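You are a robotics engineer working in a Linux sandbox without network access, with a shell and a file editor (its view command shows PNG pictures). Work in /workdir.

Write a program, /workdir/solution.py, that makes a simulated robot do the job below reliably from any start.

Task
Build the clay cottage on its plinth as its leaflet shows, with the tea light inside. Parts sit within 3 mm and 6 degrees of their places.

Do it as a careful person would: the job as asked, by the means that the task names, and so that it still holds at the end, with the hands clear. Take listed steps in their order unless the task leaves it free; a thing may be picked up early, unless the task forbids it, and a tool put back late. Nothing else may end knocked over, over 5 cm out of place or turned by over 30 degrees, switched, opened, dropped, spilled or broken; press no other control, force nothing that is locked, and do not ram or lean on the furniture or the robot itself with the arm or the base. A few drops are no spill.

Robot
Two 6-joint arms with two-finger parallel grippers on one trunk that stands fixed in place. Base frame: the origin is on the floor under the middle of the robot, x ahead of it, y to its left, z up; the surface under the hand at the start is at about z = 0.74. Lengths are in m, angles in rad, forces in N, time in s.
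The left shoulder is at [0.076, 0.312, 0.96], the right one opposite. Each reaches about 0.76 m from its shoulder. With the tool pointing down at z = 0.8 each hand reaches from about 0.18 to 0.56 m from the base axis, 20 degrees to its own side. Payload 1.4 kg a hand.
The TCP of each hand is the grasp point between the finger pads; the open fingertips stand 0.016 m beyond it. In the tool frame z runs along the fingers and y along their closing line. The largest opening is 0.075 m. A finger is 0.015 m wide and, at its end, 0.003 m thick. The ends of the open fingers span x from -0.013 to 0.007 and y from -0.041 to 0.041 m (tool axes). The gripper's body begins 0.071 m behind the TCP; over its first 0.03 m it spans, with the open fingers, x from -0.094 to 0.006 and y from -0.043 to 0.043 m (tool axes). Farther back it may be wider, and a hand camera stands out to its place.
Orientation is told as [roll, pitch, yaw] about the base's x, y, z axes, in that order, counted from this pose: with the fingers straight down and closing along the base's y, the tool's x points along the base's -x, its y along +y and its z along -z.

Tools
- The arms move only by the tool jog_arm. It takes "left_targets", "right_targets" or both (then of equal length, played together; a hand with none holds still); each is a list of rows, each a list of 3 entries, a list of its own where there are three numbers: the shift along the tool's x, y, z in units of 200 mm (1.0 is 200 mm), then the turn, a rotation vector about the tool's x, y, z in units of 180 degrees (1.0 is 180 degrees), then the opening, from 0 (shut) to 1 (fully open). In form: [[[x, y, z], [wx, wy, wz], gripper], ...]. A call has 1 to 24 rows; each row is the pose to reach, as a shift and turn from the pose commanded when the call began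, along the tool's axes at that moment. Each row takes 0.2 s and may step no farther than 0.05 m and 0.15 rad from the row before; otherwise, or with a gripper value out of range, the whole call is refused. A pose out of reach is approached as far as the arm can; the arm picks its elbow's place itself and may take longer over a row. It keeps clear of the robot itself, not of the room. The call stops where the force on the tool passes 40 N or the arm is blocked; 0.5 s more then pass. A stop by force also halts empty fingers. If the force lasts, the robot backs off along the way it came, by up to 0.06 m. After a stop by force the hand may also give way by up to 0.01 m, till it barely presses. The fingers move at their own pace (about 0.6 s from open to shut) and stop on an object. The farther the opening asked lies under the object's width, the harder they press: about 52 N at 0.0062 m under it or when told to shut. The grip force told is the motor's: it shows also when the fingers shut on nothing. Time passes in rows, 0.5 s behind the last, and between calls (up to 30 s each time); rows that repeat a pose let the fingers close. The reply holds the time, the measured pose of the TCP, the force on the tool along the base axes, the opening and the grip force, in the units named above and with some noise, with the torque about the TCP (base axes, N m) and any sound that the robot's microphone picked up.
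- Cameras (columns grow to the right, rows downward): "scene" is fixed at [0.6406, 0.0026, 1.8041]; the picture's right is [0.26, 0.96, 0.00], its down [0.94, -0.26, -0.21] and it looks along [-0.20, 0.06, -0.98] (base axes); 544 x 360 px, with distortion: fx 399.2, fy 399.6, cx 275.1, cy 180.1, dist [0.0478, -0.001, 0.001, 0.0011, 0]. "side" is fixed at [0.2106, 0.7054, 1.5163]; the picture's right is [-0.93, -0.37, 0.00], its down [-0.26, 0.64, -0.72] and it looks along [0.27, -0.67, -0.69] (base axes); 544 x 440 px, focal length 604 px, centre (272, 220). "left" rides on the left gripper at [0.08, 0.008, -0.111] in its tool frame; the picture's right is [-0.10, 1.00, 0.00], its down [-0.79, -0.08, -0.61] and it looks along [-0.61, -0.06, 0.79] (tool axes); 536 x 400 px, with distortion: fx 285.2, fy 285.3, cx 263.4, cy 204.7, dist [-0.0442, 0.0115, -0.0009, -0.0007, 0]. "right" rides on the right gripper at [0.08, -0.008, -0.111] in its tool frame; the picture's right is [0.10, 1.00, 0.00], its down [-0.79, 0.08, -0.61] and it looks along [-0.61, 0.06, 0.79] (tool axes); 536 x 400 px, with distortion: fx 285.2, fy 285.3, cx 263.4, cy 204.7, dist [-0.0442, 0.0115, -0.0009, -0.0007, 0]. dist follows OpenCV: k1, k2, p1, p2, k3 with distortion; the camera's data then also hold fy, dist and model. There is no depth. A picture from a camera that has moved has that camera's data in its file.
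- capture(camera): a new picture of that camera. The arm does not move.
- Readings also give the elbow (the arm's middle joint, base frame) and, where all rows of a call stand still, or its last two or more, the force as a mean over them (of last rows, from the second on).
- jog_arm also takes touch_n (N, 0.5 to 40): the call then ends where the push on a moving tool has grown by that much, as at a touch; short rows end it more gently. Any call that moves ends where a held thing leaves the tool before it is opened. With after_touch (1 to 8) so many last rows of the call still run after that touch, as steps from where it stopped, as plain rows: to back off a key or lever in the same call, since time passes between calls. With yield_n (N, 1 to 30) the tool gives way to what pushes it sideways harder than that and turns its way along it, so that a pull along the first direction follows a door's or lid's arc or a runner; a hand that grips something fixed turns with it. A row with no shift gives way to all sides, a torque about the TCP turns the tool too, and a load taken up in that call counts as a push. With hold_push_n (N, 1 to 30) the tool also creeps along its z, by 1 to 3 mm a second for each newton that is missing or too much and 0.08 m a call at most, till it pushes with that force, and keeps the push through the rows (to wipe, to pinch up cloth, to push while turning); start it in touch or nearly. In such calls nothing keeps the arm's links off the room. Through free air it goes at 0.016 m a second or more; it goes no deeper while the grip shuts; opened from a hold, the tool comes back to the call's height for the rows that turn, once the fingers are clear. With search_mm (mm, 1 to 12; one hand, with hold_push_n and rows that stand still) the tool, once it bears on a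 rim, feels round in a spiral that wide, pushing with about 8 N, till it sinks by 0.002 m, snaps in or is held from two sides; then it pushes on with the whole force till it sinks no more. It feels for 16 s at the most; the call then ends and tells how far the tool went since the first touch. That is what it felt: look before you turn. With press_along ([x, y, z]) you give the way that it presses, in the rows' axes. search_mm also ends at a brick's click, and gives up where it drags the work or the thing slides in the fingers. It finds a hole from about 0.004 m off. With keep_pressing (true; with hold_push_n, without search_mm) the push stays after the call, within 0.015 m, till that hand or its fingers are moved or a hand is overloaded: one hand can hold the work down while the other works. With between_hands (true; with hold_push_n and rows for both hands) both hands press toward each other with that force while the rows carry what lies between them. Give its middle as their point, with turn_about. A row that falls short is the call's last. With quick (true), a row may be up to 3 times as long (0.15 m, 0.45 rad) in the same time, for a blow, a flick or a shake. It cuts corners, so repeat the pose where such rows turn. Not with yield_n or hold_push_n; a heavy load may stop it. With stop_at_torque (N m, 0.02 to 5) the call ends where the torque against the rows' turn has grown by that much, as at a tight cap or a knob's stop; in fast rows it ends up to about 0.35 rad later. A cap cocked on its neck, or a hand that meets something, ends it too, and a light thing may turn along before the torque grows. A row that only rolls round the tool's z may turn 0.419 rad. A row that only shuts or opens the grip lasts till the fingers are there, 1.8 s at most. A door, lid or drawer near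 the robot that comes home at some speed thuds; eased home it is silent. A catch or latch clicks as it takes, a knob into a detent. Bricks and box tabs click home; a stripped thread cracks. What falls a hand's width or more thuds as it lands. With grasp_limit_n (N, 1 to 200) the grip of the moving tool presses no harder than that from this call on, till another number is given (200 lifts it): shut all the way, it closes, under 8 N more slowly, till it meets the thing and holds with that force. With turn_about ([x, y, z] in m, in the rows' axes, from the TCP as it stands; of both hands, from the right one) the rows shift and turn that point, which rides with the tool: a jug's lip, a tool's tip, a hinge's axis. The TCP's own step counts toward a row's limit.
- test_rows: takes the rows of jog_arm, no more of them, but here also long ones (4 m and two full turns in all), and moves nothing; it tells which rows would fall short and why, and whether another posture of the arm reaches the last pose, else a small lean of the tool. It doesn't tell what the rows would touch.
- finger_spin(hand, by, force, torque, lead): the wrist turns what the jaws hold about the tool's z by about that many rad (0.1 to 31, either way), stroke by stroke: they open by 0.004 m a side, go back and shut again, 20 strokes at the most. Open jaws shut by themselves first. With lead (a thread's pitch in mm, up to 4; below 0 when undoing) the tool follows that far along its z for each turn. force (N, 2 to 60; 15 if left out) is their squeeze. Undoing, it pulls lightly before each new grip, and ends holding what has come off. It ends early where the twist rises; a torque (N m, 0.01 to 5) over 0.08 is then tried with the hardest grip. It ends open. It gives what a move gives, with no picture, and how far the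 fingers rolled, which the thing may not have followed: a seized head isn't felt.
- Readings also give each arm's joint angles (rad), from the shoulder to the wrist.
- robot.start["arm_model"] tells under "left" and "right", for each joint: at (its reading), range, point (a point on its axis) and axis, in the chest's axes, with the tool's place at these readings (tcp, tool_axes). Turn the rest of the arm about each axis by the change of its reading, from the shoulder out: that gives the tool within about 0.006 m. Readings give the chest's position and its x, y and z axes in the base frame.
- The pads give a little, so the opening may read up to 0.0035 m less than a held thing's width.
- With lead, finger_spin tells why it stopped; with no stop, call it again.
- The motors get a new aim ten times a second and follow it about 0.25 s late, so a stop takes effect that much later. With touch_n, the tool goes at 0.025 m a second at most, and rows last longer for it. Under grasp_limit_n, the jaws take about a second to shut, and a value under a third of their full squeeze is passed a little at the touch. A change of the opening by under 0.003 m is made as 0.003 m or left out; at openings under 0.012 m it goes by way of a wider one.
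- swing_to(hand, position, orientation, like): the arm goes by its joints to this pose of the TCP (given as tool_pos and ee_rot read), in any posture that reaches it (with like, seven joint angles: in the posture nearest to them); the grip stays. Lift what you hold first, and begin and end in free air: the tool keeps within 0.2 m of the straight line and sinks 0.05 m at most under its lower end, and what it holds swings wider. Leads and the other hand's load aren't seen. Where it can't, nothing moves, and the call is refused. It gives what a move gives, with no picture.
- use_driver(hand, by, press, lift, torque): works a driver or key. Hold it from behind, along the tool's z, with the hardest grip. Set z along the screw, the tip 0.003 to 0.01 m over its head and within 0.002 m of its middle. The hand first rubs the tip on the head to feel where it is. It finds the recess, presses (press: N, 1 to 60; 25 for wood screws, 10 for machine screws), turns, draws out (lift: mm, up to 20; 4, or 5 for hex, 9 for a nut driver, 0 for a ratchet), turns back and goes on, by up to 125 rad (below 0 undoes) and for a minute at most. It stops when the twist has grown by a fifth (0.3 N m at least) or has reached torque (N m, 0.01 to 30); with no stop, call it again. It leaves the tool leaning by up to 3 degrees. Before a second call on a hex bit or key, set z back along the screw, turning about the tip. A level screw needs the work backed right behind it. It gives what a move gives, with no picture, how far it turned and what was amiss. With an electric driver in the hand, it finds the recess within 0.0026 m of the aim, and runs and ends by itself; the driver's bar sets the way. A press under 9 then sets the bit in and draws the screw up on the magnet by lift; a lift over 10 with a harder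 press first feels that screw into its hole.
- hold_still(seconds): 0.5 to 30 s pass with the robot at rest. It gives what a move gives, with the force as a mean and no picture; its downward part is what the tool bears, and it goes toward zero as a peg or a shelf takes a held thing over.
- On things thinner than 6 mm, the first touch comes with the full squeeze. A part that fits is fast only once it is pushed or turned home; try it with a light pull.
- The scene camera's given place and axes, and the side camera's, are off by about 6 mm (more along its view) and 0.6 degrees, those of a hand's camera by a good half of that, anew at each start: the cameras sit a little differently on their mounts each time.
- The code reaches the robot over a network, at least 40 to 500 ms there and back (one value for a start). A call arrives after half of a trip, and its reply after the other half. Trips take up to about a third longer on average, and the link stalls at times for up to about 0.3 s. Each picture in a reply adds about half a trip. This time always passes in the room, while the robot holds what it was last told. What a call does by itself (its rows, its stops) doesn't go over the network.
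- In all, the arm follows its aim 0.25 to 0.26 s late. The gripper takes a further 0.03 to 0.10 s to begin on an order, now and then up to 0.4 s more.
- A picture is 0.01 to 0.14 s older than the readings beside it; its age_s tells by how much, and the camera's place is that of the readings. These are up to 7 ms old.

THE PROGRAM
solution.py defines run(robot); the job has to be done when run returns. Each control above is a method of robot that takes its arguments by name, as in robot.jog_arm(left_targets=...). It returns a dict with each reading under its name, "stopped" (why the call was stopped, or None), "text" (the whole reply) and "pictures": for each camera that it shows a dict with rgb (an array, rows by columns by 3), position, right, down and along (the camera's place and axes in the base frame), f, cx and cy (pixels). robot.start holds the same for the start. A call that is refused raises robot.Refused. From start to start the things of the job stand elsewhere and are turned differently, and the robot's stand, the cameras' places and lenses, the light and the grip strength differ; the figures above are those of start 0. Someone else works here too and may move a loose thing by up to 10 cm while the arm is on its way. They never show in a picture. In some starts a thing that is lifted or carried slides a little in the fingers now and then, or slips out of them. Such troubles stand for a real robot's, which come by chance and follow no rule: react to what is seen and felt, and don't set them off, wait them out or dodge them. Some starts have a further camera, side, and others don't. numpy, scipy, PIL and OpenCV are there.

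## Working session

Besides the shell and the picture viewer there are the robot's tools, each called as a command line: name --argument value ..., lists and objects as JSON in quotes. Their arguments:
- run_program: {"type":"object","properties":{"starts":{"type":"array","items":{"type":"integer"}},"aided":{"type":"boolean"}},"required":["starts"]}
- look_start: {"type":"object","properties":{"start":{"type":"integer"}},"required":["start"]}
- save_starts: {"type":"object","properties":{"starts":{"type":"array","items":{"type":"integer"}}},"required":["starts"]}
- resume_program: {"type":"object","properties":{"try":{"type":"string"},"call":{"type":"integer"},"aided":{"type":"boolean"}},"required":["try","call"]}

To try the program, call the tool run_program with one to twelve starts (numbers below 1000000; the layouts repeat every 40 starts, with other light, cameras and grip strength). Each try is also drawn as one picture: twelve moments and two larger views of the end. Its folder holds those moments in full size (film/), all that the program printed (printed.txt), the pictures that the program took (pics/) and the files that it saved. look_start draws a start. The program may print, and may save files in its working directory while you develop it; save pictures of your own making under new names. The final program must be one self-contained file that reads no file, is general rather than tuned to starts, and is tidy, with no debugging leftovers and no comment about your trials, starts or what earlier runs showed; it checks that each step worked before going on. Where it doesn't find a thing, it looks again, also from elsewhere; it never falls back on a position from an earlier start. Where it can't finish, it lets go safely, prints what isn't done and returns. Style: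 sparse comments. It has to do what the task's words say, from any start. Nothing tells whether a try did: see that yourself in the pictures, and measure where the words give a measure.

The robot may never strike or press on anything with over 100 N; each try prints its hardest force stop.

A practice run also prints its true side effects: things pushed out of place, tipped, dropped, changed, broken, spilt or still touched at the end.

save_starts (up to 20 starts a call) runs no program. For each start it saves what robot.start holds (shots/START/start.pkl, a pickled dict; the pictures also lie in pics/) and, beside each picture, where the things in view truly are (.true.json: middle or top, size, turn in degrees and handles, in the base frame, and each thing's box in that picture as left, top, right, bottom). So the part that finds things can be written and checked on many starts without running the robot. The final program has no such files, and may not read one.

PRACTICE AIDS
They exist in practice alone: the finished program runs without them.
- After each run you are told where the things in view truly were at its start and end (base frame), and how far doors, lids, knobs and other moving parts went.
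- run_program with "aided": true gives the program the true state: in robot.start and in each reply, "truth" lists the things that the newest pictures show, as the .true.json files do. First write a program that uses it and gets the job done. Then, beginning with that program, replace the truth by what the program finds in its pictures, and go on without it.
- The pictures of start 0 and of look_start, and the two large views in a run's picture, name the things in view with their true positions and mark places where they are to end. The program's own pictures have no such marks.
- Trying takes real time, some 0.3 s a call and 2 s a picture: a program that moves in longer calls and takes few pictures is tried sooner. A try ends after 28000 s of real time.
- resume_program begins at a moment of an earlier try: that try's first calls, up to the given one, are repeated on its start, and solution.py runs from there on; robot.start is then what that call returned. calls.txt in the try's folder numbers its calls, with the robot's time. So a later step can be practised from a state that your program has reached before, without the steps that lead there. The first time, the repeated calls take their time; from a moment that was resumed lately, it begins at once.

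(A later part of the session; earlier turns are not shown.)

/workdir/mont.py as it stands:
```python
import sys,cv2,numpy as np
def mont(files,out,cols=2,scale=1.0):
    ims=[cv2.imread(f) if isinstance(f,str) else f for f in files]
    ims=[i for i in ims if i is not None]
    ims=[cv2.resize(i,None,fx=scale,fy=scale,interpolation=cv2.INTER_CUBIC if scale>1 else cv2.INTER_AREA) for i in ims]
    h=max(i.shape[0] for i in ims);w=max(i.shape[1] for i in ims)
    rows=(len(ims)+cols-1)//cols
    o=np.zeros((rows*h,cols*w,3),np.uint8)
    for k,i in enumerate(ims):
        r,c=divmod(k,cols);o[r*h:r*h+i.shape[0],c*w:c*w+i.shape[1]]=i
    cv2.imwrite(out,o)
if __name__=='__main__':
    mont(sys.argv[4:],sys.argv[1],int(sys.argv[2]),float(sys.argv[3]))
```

View /workdir/v/a.png

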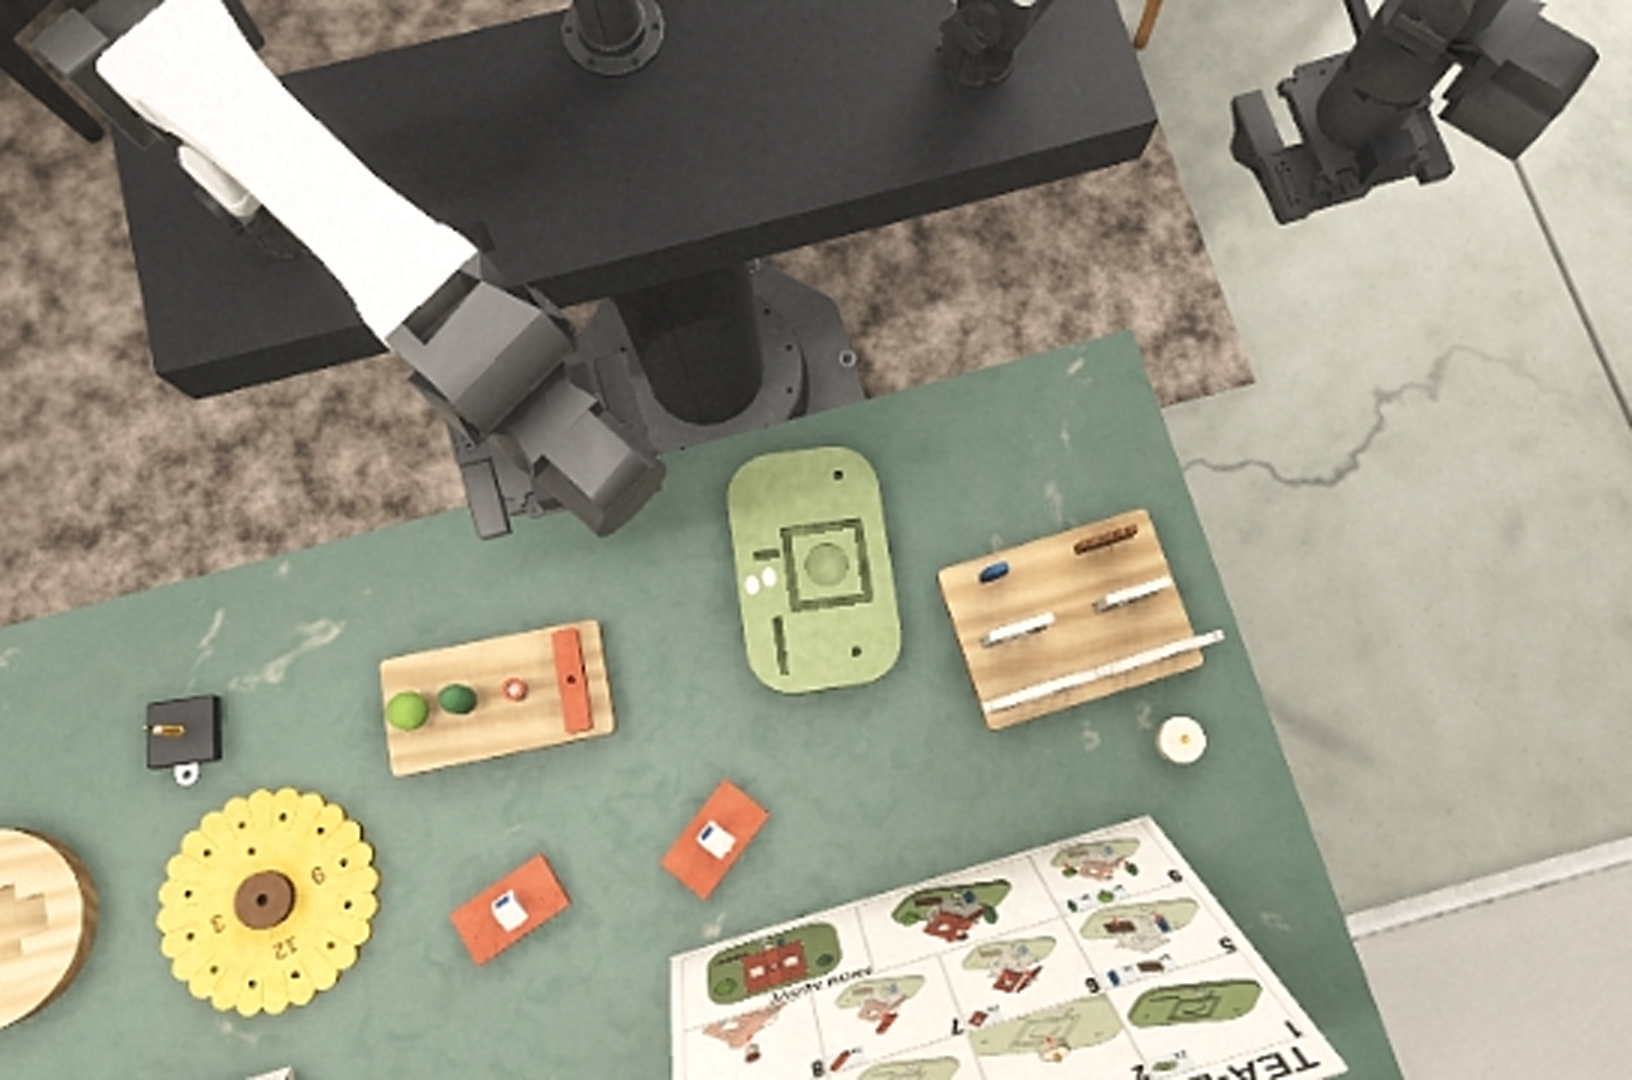

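View /workdir/v/b.png

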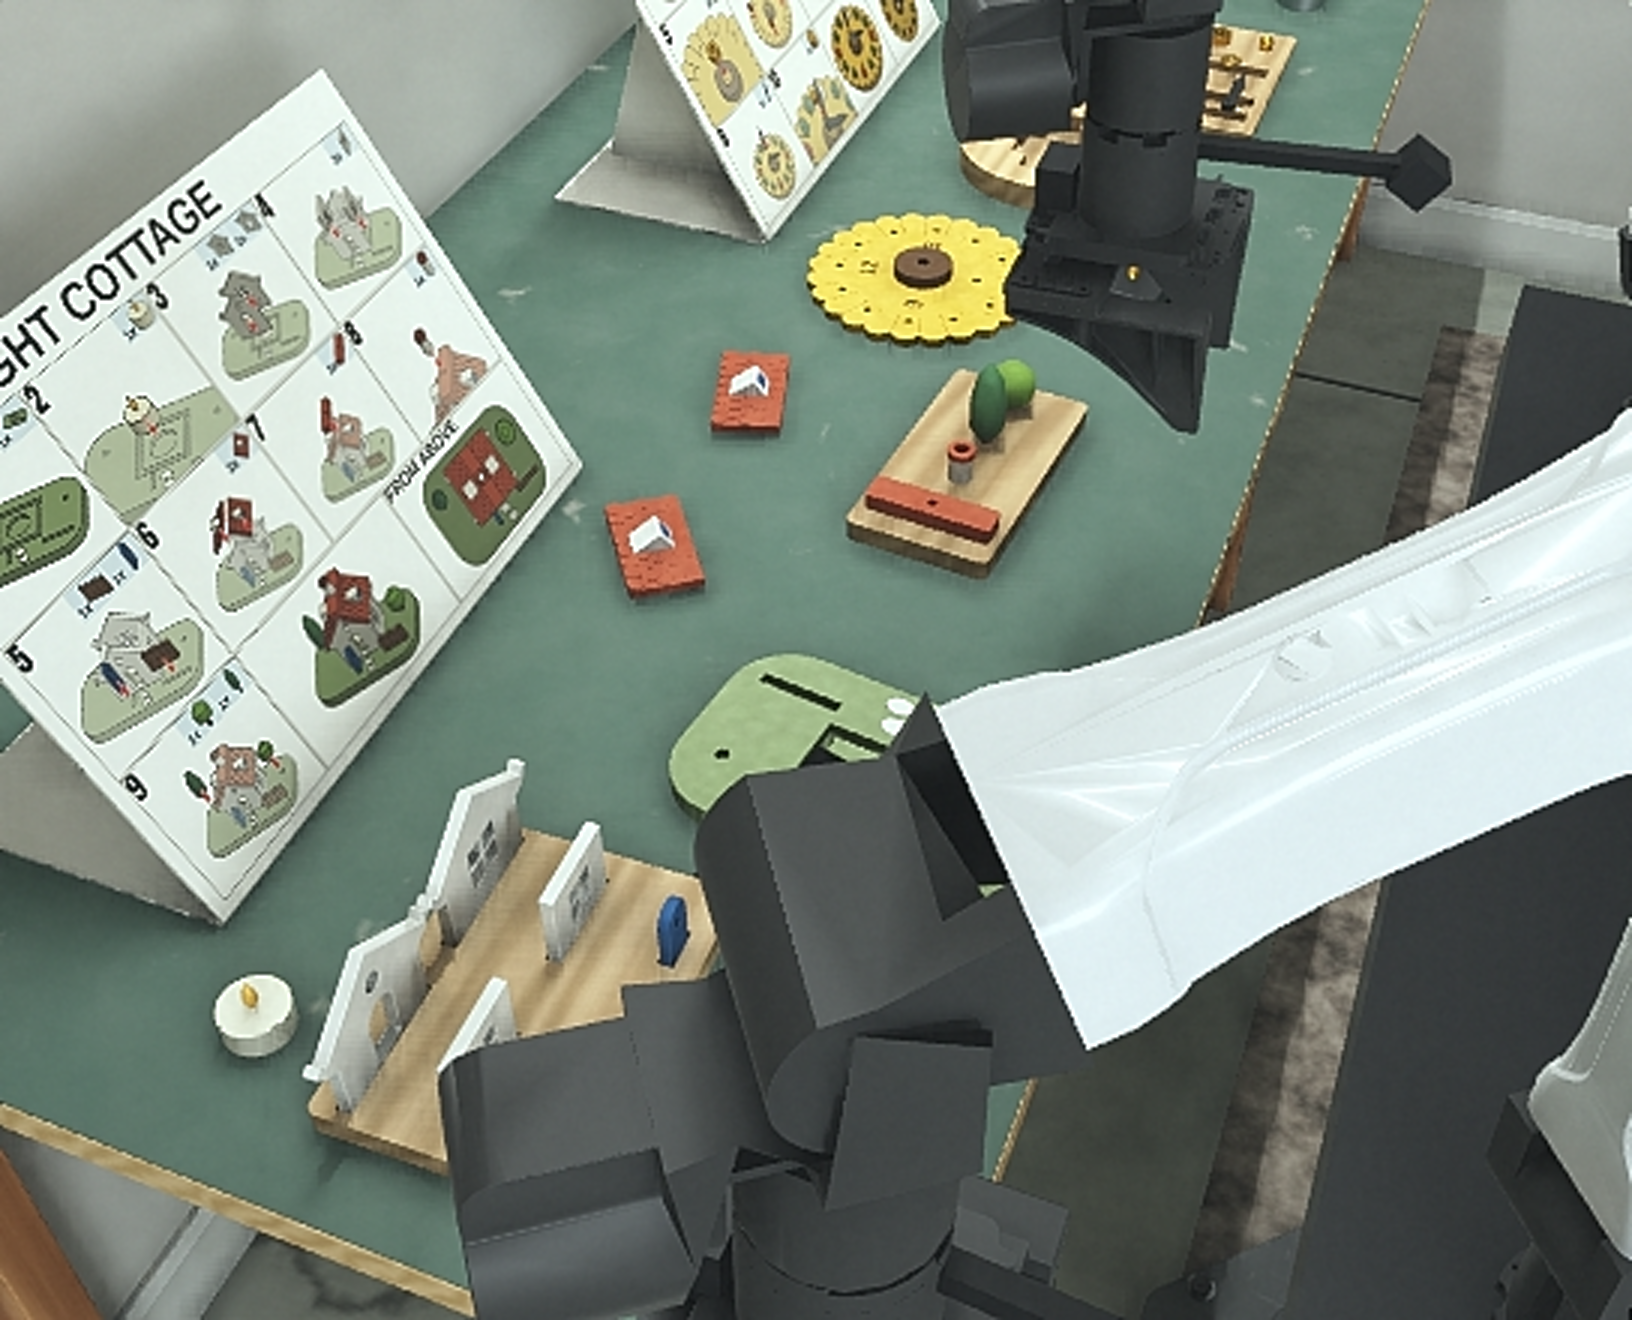

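View /workdir/v/c.png

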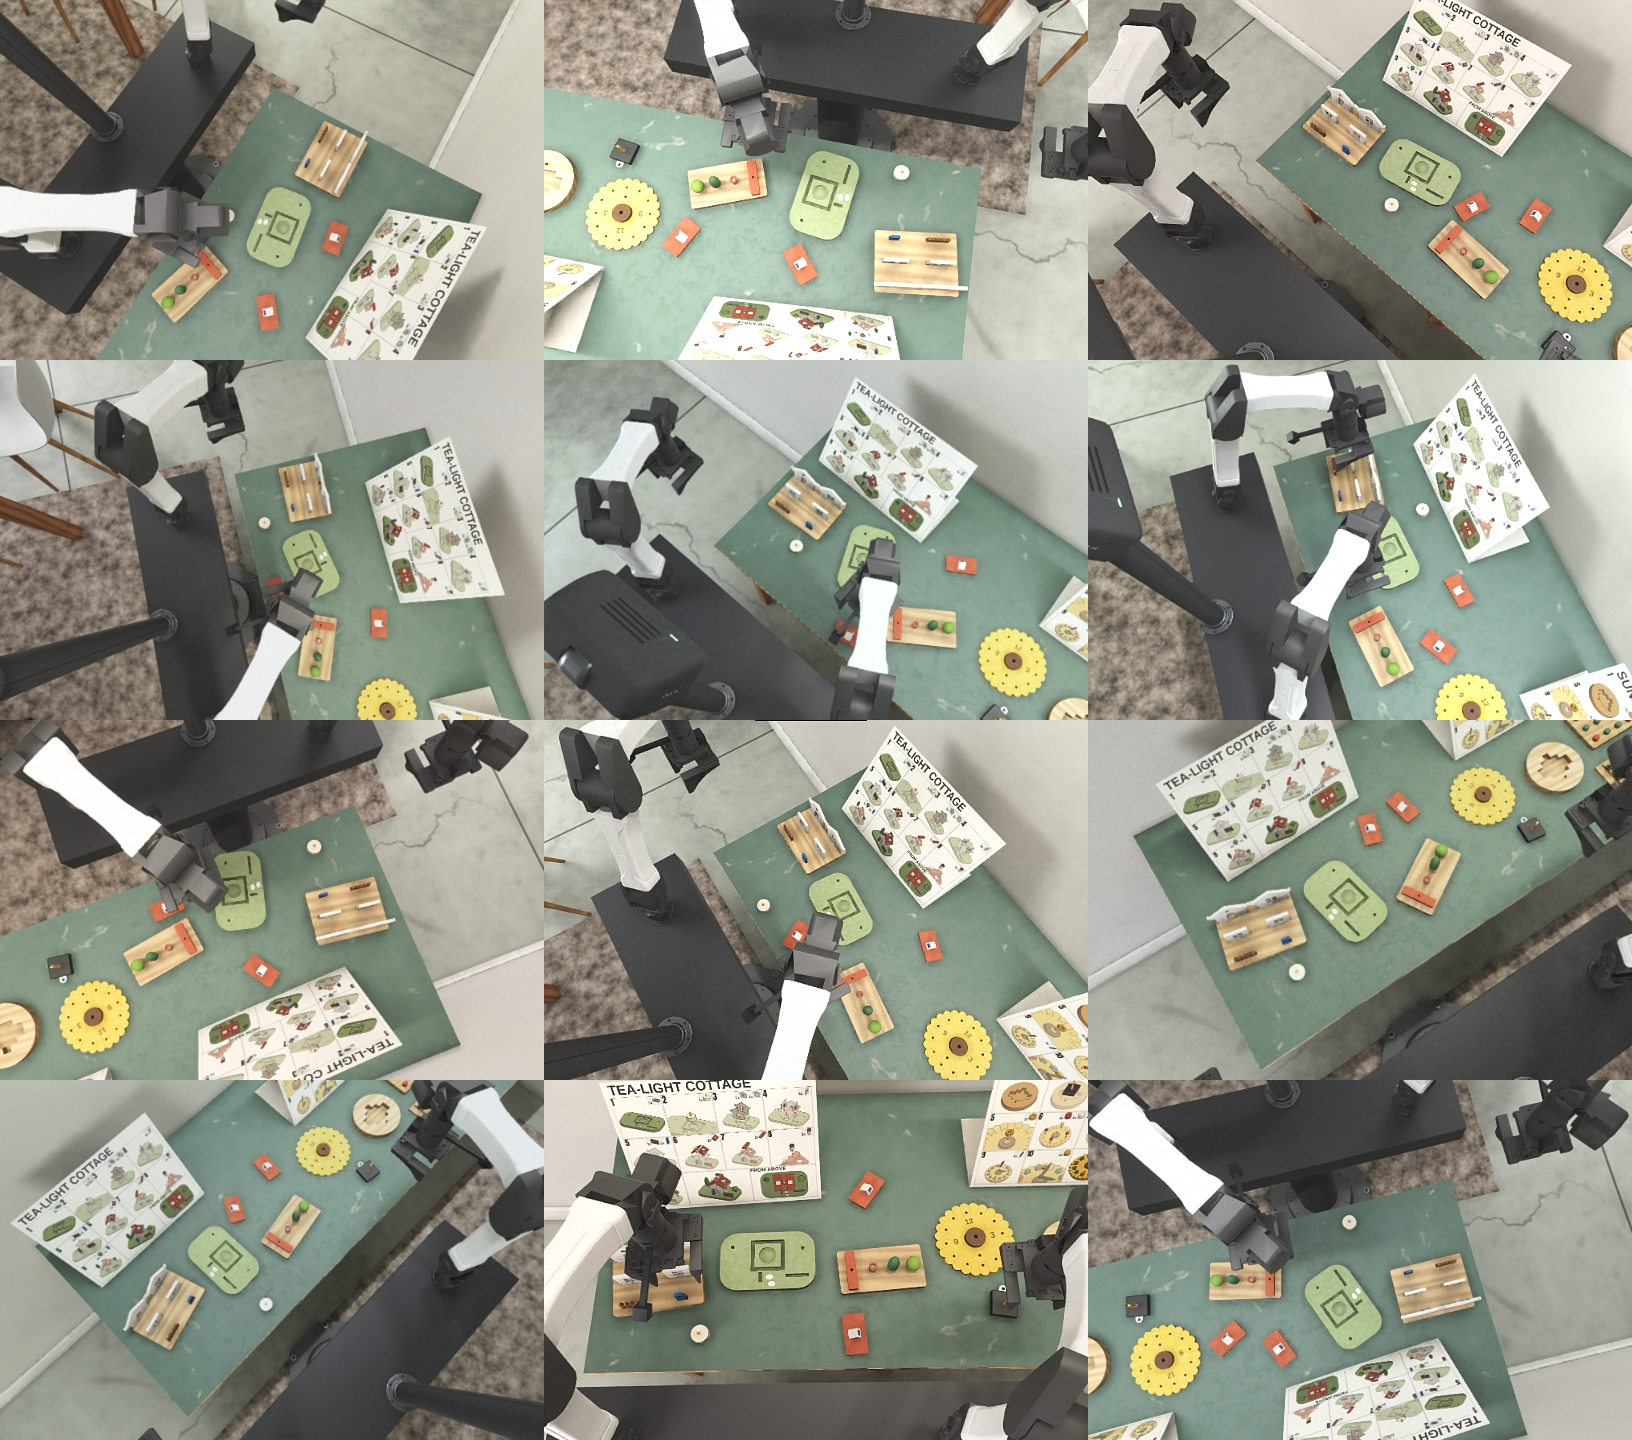

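```bash
cd /workdir; cat > lay.py <<'E'
import json,glob,pickle,numpy as np
def truth(s):
    T={}
    for f in glob.glob(f'shots/{s}/pics/*.true.json'):
        for t in json.load(open(f))['things']:
            k=t['name']
            T.setdefault(k,[])
            if not any(np.allclose(t['centre'],u['centre']) for u in T[k]): T[k].append(t)
    return T
if __name__=='__main__':
  names=set();keys=set()
  for s in range(40):
    T=truth(s);names|=set(T)
    for v in T.values():
        for t in v: keys|=set(t)
    d=pickle.load(open(f'shots/{s}/start.pkl','rb'))
    f=lambda n:' '.join('(%.3f %.3f %4d)'%(*t['centre'][:2],t['yaw']) for t in T.get(n,[]))
    print(s,'PL',f('cottage plinth'),'SB',f('slotted board'),'PB',f('peg board'),'TL',f('battery tea light'),'RF',f('roof half'),T['cottage plinth'][0]['foot_top_z'], list(d['pictures']))
  print(names,keys)
  for n in names:
    print(n,set(tuple(t['size']) for s in range(40) for t in truth(s).get(n,[])))
E
python3 lay.py
```

```text
0 PL (0.441 0.046   -8) SB (0.545 0.250  -88) PB (0.478 -0.248  -94) TL (0.671 0.309  -79) RF (0.644 -0.097 -143) (0.652 -0.275 -162) [0.74, 0.754] ['scene', 'right', 'left', 'side']
1 PL (0.489 0.015  -82) SB (0.523 0.269  -89) PB (0.358 -0.240 -106) TL (0.348 -0.035   27) RF (0.642 0.065    9) (0.577 -0.198 -140) [0.74, 0.754] ['scene', 'right', 'left', 'side']
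2 PL (0.397 0.015  174) SB (0.518 0.260  -81) PB (0.416 -0.230  -68) TL (0.304 0.195  -98) RF (0.576 -0.009  -49) (0.567 -0.308 -116) [0.74, 0.754] ['scene', 'right', 'left', 'side']
3 PL (0.574 0.017  -80) SB  PB (0.465 -0.225  -94) TL (0.447 0.014  -73) RF (0.587 -0.153   70) (0.676 -0.295   92) [0.74, 0.754] ['scene', 'right', 'left', 'side']
4 PL (0.431 0.072  100) SB (0.475 0.319  -92) PB (0.382 -0.187 -113) TL (0.313 0.243  -27) RF (0.299 0.012 -178) (0.593 -0.165  -17) [0.74, 0.754] ['scene', 'right', 'left', 'side']
5 PL (0.508 -0.039   23) SB (0.530 0.214  -88) PB (0.454 -0.275  -55) TL (0.407 0.149  -32) RF (0.306 -0.136   12) (0.679 -0.257   31) [0.74, 0.754] ['scene', 'right', 'left', 'side']
6 PL (0.435 0.060  -85) SB (0.424 0.306  -98) PB (0.328 -0.188  -82) TL (0.581 0.144  -19) RF (0.587 -0.118    7) (0.473 -0.241 -148) [0.74, 0.754] ['scene', 'right', 'left', 'side']
7 PL (0.364 -0.052  166) SB (0.522 0.202  -97) PB (0.447 -0.295  -81) TL (0.325 0.187  -88) RF (0.589 -0.071  -55) (0.337 -0.250    5) [0.74, 0.754] ['scene', 'right', 'left', 'side']
8 PL (0.488 0.070  -96) SB (0.538 0.310  -92) PB (0.389 -0.187  -99) TL (0.297 0.200 -123) RF (0.333 0.069  115) (0.646 -0.167  158) [0.74, 0.754] ['scene', 'right', 'left', 'side']
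9 PL (0.537 0.067 -169) SB  PB  TL (0.445 0.262   -3) RF (0.672 -0.097   72) (0.679 -0.210  -81) [0.74, 0.754] ['scene', 'right', 'left', 'side']
10 PL (0.554 0.070 -179) SB  PB  TL (0.363 0.077  -52) RF (0.650 -0.068   62) (0.680 -0.244   84) [0.74, 0.754] ['scene', 'right', 'left', 'side']
11 PL (0.441 0.059  -89) SB (0.403 0.303  -82) PB  TL (0.277 0.201  151) RF (0.272 -0.134  -85) (0.617 -0.174 -126) [0.74, 0.754] ['scene', 'right', 'left', 'side']
12 PL (0.520 0.016 -158) SB (0.531 0.258  -90) PB (0.388 -0.221 -103) TL (0.302 0.087 -131) RF (0.585 -0.173  113) (0.527 -0.299 -151) [0.74, 0.754] ['scene', 'right', 'left', 'side']
13 PL (0.556 -0.026 -175) SB (0.476 0.194 -103) PB (0.423 -0.238 -112) TL (0.341 0.124  175) RF (0.385 -0.038  -31) (0.610 -0.287  -14) [0.74, 0.754] ['scene', 'right', 'left', 'side']
14 PL (0.322 0.024  -94) SB (0.448 0.265  -91) PB (0.382 -0.239  -71) TL (0.320 0.256  146) RF (0.485 0.066  -84) (0.536 -0.141  -77) [0.74, 0.754] ['scene', 'right', 'left', 'side']
15 PL (0.549 -0.030  -90) SB (0.513 0.212  -86) PB (0.474 -0.254  -88) TL (0.673 -0.055   96) RF (0.688 -0.200   85) (0.631 -0.327  -58) [0.74, 0.754] ['scene', 'right', 'left', 'side']
16 PL (0.426 0.066 -103) SB (0.501 0.328  -92) PB (0.363 -0.191  -81) TL (0.561 0.128  -36) RF (0.579 -0.039  162) (0.511 -0.242 -111) [0.74, 0.754] ['scene', 'right', 'left', 'side']
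17 PL (0.512 0.016  -23) SB (0.536 0.259  -84) PB (0.414 -0.220  -99) TL (0.292 -0.038  104) RF (0.553 -0.153  -87) (0.544 -0.266   59) [0.74, 0.754] ['scene', 'right', 'left', 'side']
18 PL (0.516 -0.038  -87) SB (0.567 0.211  -98) PB (0.368 -0.292 -100) TL (0.306 0.116   72) RF (0.330 -0.021   16) (0.650 -0.226   84) [0.74, 0.754] ['scene', 'right', 'left', 'side']
19 PL (0.575 0.023 -175) SB  PB  TL (0.359 0.138  146) RF (0.734 -0.277   15) (0.633 -0.224  -68) [0.74, 0.754] ['scene', 'right', 'left', 'side']
20 PL (0.454 -0.076  -25) SB  PB (0.447 -0.334  -88) TL (0.646 0.080  -82) RF (0.580 -0.242 -111) (0.618 -0.336   71) [0.74, 0.754] ['scene', 'right', 'left', 'side']
21 PL (0.486 0.017  166) SB  PB (0.453 -0.199  -97) TL (0.444 0.269  -60) RF (0.614 -0.140  -98) (0.600 -0.289  -63) [0.74, 0.754] ['scene', 'right', 'left', 'side']
22 PL (0.460 0.011  -96) SB  PB  TL (0.267 -0.051   14) RF (0.570 -0.177 -113) (0.615 -0.291 -158) [0.74, 0.754] ['scene', 'right', 'left', 'side']
23 PL (0.402 -0.016   -6) SB (0.502 0.177  -91) PB (0.471 -0.231  -94) TL (0.342 0.143  149) RF (0.629 0.058 -179) (0.610 -0.268  117) [0.74, 0.754] ['scene', 'right', 'left', 'side']
24 PL (0.326 0.074 -145) SB (0.351 0.312  -85) PB (0.323 -0.187 -100) TL (0.527 0.040  -81) RF (0.502 -0.086 -172) (0.544 -0.251  -87) [0.74, 0.754] ['scene', 'right', 'left', 'side']
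25 PL (0.487 -0.093  -87) SB (0.555 0.157  -91) PB (0.402 -0.339 -103) TL (0.360 0.069 -113) RF (0.576 -0.256  -75) (0.557 -0.379  109) [0.74, 0.754] ['scene', 'right', 'left', 'side']
26 PL (0.432 0.020   85) SB (0.484 0.266  -81) PB (0.418 -0.220  -86) TL (0.345 0.253   15) RF (0.631 -0.261  -31) (0.307 -0.178 -168) [0.74, 0.754] ['scene', 'right', 'left', 'side']
27 PL (0.488 0.061  -85) SB  PB  TL (0.337 0.085 -109) RF (0.562 -0.134  -82) (0.662 -0.231 -136) [0.74, 0.754] ['scene', 'right', 'left', 'side']
28 PL (0.545 -0.058    1) SB  PB (0.409 -0.273  -73) TL (0.390 -0.027  -22) RF (0.761 -0.376  126) (0.544 -0.354    0) [0.74, 0.754] ['scene', 'right', 'left', 'side']
29 PL (0.541 -0.015    7) SB (0.557 0.280  -89) PB (0.369 -0.221 -105) TL (0.463 0.112  174) RF (0.585 -0.237 -108) (0.348 0.064  -91) [0.74, 0.754] ['scene', 'right', 'left', 'side']
30 PL (0.469 0.064   82) SB (0.463 0.313  -79) PB (0.322 -0.183  -90) TL (0.308 0.111   -1) RF (0.296 0.015   29) (0.457 -0.230  -97) [0.74, 0.754] ['scene', 'right', 'left', 'side']
31 PL (0.391 0.089 -166) SB (0.366 0.309  -88) PB (0.329 -0.178 -101) TL (0.216 -0.111   94) RF (0.520 -0.162   22) (0.670 -0.165 -115) [0.74, 0.754] ['scene', 'right', 'left', 'side']
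32 PL (0.499 0.020  -90) SB (0.496 0.256  -83) PB (0.361 -0.201  -95) TL (0.334 -0.016  165) RF (0.534 -0.164 -122) (0.754 -0.181   81) [0.74, 0.754] ['scene', 'right', 'left', 'side']
33 PL (0.510 0.020  -88) SB  PB (0.389 -0.219 -100) TL (0.328 0.164 -146) RF (0.385 0.007 -171) (0.625 -0.310  -91) [0.74, 0.754] ['scene', 'right', 'left', 'side']
34 PL (0.420 -0.034 -147) SB (0.460 0.219  -86) PB (0.366 -0.283  -72) TL (0.286 0.131    7) RF (0.514 -0.239  -71) (0.620 -0.258   24) [0.74, 0.754] ['scene', 'right', 'left', 'side']
35 PL (0.460 0.038   15) SB  PB (0.429 -0.238  -80) TL (0.405 0.172  -74) RF (0.653 -0.066   15) (0.635 -0.186  169) [0.74, 0.754] ['scene', 'right', 'left', 'side']
36 PL (0.439 -0.036   75) SB (0.412 0.219  -87) PB (0.330 -0.294  -88) TL (0.202 0.126   58) RF (0.485 -0.238  -80) (0.204 -0.302  165) [0.74, 0.754] ['scene', 'right', 'left', 'side']
37 PL (0.440 -0.040  -92) SB (0.381 0.206  -93) PB (0.358 -0.289 -106) TL (0.300 0.052   88) RF (0.577 0.080  156) (0.652 -0.280    2) [0.74, 0.754] ['scene', 'right', 'left', 'side']
38 PL (0.367 0.064   83) SB (0.433 0.312  -77) PB (0.310 -0.186  -89) TL (0.234 0.114  120) RF (0.559 -0.204  107) (0.442 -0.173  177) [0.74, 0.754] ['scene', 'right', 'left', 'side']
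39 PL (0.470 0.031  160) SB (0.568 0.269  -85) PB  TL (0.426 0.303   20) RF (0.652 -0.019  -17) (0.752 -0.237   20) [0.74, 0.754] ['scene', 'right', 'left', 'side']
{'chimney', 'clay fence', 'roof half', 'poplar tree', 'peg board', 'slotted board', 'round tree', 'clock movement', 'clay door', 'window gable', 'roof ridge', 'battery tea light', 'cottage plinth', 'side wall', 'doorway gable', 'sunflower dial'} {'box', 'tilt', 'centre', 'size', 'foot_top_z', 'yaw', 'name'}
chimney {(0.019, 0.019, 0.032)}
clay fence {(0.052, 0.007, 0.034)}
roof half {(0.049, 0.088, 0.023)}
poplar tree {(0.025, 0.025, 0.072)}
peg board {(0.19, 0.1, 0.015)}
slotted board {(0.196, 0.146, 0.015)}
round tree {(0.033, 0.033, 0.044)}
clock movement {(0.056, 0.072, 0.068)}
clay door {(0.022, 0.007, 0.045)}
window gable {(0.105, 0.008, 0.086)}
roof ridge {(0.022, 0.088, 0.021)}
battery tea light {(0.038, 0.038, 0.036)}
cottage plinth {(0.215, 0.136, 0.014)}
side wall {(0.056, 0.008, 0.055)}
doorway gable {(0.105, 0.008, 0.086)}
sunflower dial {(0.173, 0.173, 0.019)}
```

```bash
cd /workdir; python3 mont.py v/c.png 4 0.8 shots/{13,14,15,16,17,18,19,20,21,22,23,24,25,26,27,28}/pics/000_scene.png;python3 mont.py v/d.png 4 0.8 shots/{2,3,4,5,6,7,8,9,10,11,12,13}/pics/000_side.png; python3 - <<'E'
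import pickle,numpy as np
for s in range(40):
    d=pickle.load(open(f'/workdir/shots/{s}/start.pkl','rb'))
    p=d['pictures']
    print(s,d['left_tool_pos'],d['right_tool_pos'],d['chest position'],'scene',p['scene']['position'],p['scene']['f'],p['scene']['rgb'].shape,'side',p['side']['position'] if 'side' in p else None,p['left']['f'],p['left']['rgb'].shape)
E
```

```text
0 [0.2506, 0.4772, 0.9604] [0.3164, -0.1096, 0.9611] [0.0002, 0.0001, 0.96] scene [0.6406 0.0026 1.8041] 399.2 (360, 544, 3) side [0.2106 0.7054 1.5163] 285.2 (400, 536, 3)
1 [0.2496, 0.4774, 1.0183] [0.3121, -0.1211, 0.9813] [0.0001, -0.0002, 0.96] scene [ 0.5588 -0.1185  1.7806] 361.4 (360, 544, 3) side [0.3241 0.7494 1.4891] 285.2 (400, 536, 3)
2 [0.2506, 0.4776, 0.96] [0.3057, -0.1359, 0.9614] [-0.0001, 0.0001, 0.96] scene [0.6281 0.0619 1.7986] 429.0 (360, 544, 3) side [ 0.3458 -0.804   1.1531] 285.2 (400, 536, 3)
3 [0.2513, 0.4803, 0.9823] [0.2723, -0.4479, 0.9996] [-0.0001, 0.0001, 0.9601] scene [ 0.1577 -0.1287  1.8231] 413.8 (360, 544, 3) side [0.5324 1.1023 1.6613] 285.2 (400, 536, 3)
4 [0.2278, 0.5015, 0.9605] [0.2717, -0.0303, 0.9603] [0.0001, -0.0002, 0.9601] scene [0.309  0.0208 1.7916] 308.5 (360, 544, 3) side [ 0.1066 -0.8356  1.6384] 285.2 (400, 536, 3)
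5 [0.269, 0.459, 0.9601] [0.306, -0.1328, 0.9619] [-0.0002, -0.0, 0.96] scene [ 0.0677 -0.2296  2.0742] 474.2 (360, 544, 3) side [ 0.56   -0.4651  1.6407] 285.2 (400, 536, 3)
6 [0.3611, 0.287, 0.9551] [0.271, -0.035, 0.9561] [-0.0001, 0.0, 0.96] scene [ 0.2228 -0.3676  2.0339] 474.2 (360, 544, 3) side [-0.7872  1.1734  2.28  ] 285.2 (400, 536, 3)
7 [0.2725, 0.4495, 0.9609] [0.3091, -0.1277, 0.961] [0.0, 0.0001, 0.96] scene [ 0.5626 -0.0231  1.7931] 379.7 (360, 544, 3) side [ 0.1704 -1.0052  1.5563] 285.2 (400, 536, 3)
8 [0.2844, 0.569, 0.9571] [0.2614, -0.0755, 0.9955] [-0.0, -0.0, 0.9598] scene [ 0.27   -0.1277  1.7518] 342.2 (360, 544, 3) side [ 0.1391 -0.9071  1.5123] 285.2 (400, 536, 3)
9 [0.2334, 0.493, 1.0105] [0.2856, -0.4301, 0.9587] [0.0001, 0.0, 0.9599] scene [0.221  0.2311 1.8491] 448.9 (360, 544, 3) side [ 0.1187 -0.4289  1.7107] 285.2 (400, 536, 3)
10 [0.2351, 0.497, 0.9589] [0.2862, -0.4303, 0.9976] [-0.0, -0.0, 0.96] scene [0.2178 0.1717 1.8578] 374.8 (360, 544, 3) side [ 0.1144 -0.4534  1.688 ] 285.2 (400, 536, 3)
11 [0.3396, 0.199, 0.9554] [0.2856, -0.4258, 0.9534] [-0.0001, 0.0002, 0.96] scene [ 0.0974 -0.0634  1.7701] 474.2 (360, 544, 3) side [ 0.7029 -0.6598  1.4447] 285.2 (400, 536, 3)
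12 [0.2509, 0.4761, 1.0116] [0.3158, -0.1061, 0.9611] [0.0002, -0.0, 0.96] scene [0.5552 0.073  1.8108] 393.2 (360, 544, 3) side [-0.1095 -0.8564  2.1858] 285.2 (400, 536, 3)
13 [0.2635, 0.4613, 0.9598] [0.2585, -0.0864, 1.0055] [-0.0001, 0.0002, 0.96] scene [0.4506 0.1778 1.8038] 463.8 (360, 544, 3) side [ 0.1392 -0.6026  1.4249] 285.2 (400, 536, 3)
14 [0.3028, 0.14, 0.9983] [0.3227, -0.0862, 0.9605] [-0.0001, 0.0001, 0.9601] scene [0.619  0.0396 1.7198] 352.9 (360, 544, 3) side [-0.2788 -0.7866  2.1207] 285.2 (400, 536, 3)
15 [0.3491, 0.1817, 0.9562] [0.3117, -0.1178, 0.9976] [-0.0001, 0.0001, 0.96] scene [ 0.6207 -0.0361  1.7656] 417.9 (360, 544, 3) side [ 0.2885 -0.7097  1.3947] 285.2 (400, 536, 3)
16 [0.2265, 0.5028, 0.984] [0.2651, -0.0738, 1.0121] [-0.0, -0.0001, 0.9599] scene [ 0.2611 -0.1365  1.7518] 336.4 (360, 544, 3) side [0.2717 0.6269 1.6146] 285.2 (400, 536, 3)
17 [0.2501, 0.477, 0.9604] [0.3079, -0.1271, 1.0043] [0.0002, 0.0001, 0.9601] scene [ 0.6273 -0.0107  1.7823] 385.7 (360, 544, 3) side [-0.3628  1.7307  2.022 ] 285.2 (400, 536, 3)
18 [0.2686, 0.4538, 0.955] [0.2966, -0.1529, 1.004] [0.0, 0.0002, 0.9599] scene [ 0.5147 -0.068   1.7976] 393.0 (360, 544, 3) side [0.1076 0.4493 1.6454] 285.2 (400, 536, 3)
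19 [0.2525, 0.4765, 1.0145] [0.2733, -0.4524, 0.9599] [0.0001, 0.0, 0.9602] scene [0.1161 0.067  1.8277] 386.0 (360, 544, 3) side [ 0.1446 -0.5114  1.6743] 285.2 (400, 536, 3)
20 [0.2797, 0.434, 0.9607] [0.2402, -0.4886, 1.0131] [-0.0, 0.0, 0.96] scene [ 0.2605 -0.0519  1.8562] 404.3 (360, 544, 3) side [ 0.7051 -0.617   1.6148] 285.2 (400, 536, 3)
21 [0.2502, 0.4784, 0.9608] [0.2727, -0.4488, 1.0124] [-0.0, -0.0, 0.9601] scene [0.22   0.1024 1.8438] 328.5 (360, 544, 3) side [0.113  0.8179 1.8895] 285.2 (400, 536, 3)
22 [0.2465, 0.4816, 0.9839] [0.2748, -0.4436, 0.9893] [0.0, -0.0002, 0.9598] scene [0.3092 0.0497 1.858 ] 307.5 (360, 544, 3) side [-0.4721 -0.9109  2.0347] 285.2 (400, 536, 3)
23 [0.2626, 0.46, 0.9603] [0.3156, -0.1065, 0.961] [0.0, -0.0, 0.96] scene [ 0.2705 -0.0906  1.7733] 438.1 (360, 544, 3) side [ 0.6222 -0.5282  1.5358] 285.2 (400, 536, 3)
24 [0.3054, 0.2489, 0.9929] [0.2721, -0.0236, 0.9611] [0.0, -0.0001, 0.96] scene [0.6312 0.2553 2.0918] 474.2 (360, 544, 3) side [-0.2599 -0.6827  2.2307] 285.2 (400, 536, 3)
25 [0.2824, 0.4292, 0.9533] [0.3372, -0.2506, 0.9843] [-0.0001, -0.0001, 0.9601] scene [ 0.6065 -0.1705  1.7823] 349.8 (360, 544, 3) side [-0.0925  0.4937  1.94  ] 285.2 (400, 536, 3)
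26 [0.2482, 0.482, 0.96] [0.3057, -0.1317, 0.9609] [-0.0002, 0.0001, 0.9601] scene [0.7218 0.1005 1.7778] 466.4 (360, 544, 3) side [-0.11   -0.7356  2.2483] 285.2 (400, 536, 3)
27 [0.2359, 0.4967, 0.9558] [0.2845, -0.428, 0.9542] [-0.0001, -0.0001, 0.9599] scene [0.1892 0.1375 1.8345] 390.5 (360, 544, 3) side [ 0.7604 -1.0395  1.5839] 285.2 (400, 536, 3)
28 [0.2739, 0.4446, 1.0112] [0.2485, -0.4826, 0.9605] [0.0001, 0.0001, 0.96] scene [ 0.2651 -0.3398  1.806 ] 392.5 (360, 544, 3) side [-0.038   0.6179  1.9463] 285.2 (400, 536, 3)
29 [0.2506, 0.4776, 0.9603] [0.3168, -0.1038, 0.9611] [0.0, -0.0001, 0.9601] scene [0.0314 0.3223 2.0568] 474.2 (360, 544, 3) side [ 0.3074 -0.6135  1.4396] 285.2 (400, 536, 3)
30 [0.2274, 0.5018, 1.0041] [0.2659, -0.0639, 0.9609] [-0.0003, 0.0001, 0.9599] scene [0.566  0.0681 1.7536] 398.9 (360, 544, 3) side [-0.7931  1.2437  2.3092] 285.2 (400, 536, 3)
31 [0.3267, 0.2221, 0.9607] [0.2677, -0.0522, 0.9611] [-0.0, 0.0, 0.9601] scene [0.6375 0.4877 2.0716] 474.2 (360, 544, 3) side [-0.5328  1.6289  2.0779] 285.2 (400, 536, 3)
32 [0.3059, 0.5496, 0.9567] [0.2669, -0.0613, 1.0068] [-0.0001, 0.0001, 0.96] scene [0.6499 0.318  1.7928] 382.0 (360, 544, 3) side [ 0.2374 -0.6458  1.3539] 285.2 (400, 536, 3)
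33 [0.3071, 0.5445, 0.9577] [0.2762, -0.4451, 1.018] [0.0, 0.0002, 0.9602] scene [-0.0222  0.3533  2.1292] 474.2 (360, 544, 3) side [-0.5937  1.0418  1.8976] 285.2 (400, 536, 3)
34 [0.2677, 0.4545, 0.9594] [0.3064, -0.1307, 1.0008] [-0.0001, -0.0001, 0.9598] scene [0.6257 0.0919 1.768 ] 458.9 (360, 544, 3) side [ 0.0201 -0.9619  1.5351] 285.2 (400, 536, 3)
35 [0.2493, 0.4801, 1.0098] [0.272, -0.4451, 0.9583] [0.0001, -0.0001, 0.96] scene [0.31   0.0188 1.8738] 371.6 (360, 544, 3) side [0.063  0.6754 1.9867] 285.2 (400, 536, 3)
36 [0.3151, 0.1095, 0.9616] [0.2838, -0.1761, 1.0114] [-0.0, -0.0, 0.96] scene [ 0.6747 -0.2905  2.0477] 474.2 (360, 544, 3) side [-0.2227  0.7797  1.5994] 285.2 (400, 536, 3)
37 [0.3176, 0.1001, 0.9572] [0.2532, -0.1037, 1.0219] [0.0001, 0.0001, 0.9599] scene [ 0.7098 -0.1132  2.0803] 474.2 (360, 544, 3) side [0.0553 0.8232 1.7086] 285.2 (400, 536, 3)
38 [0.3133, 0.2411, 1.0297] [0.271, -0.0369, 0.9602] [-0.0002, 0.0001, 0.9601] scene [0.6596 0.0232 1.7031] 392.1 (360, 544, 3) side [0.1425 0.7918 1.3352] 285.2 (400, 536, 3)
39 [0.3232, 0.2237, 0.9823] [0.2785, -0.4413, 0.9591] [0.0, 0.0002, 0.96] scene [0.5584 0.0766 1.8308] 290.7 (360, 544, 3) side [ 0.3806 -0.7887  1.4225] 285.2 (400, 536, 3)
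```

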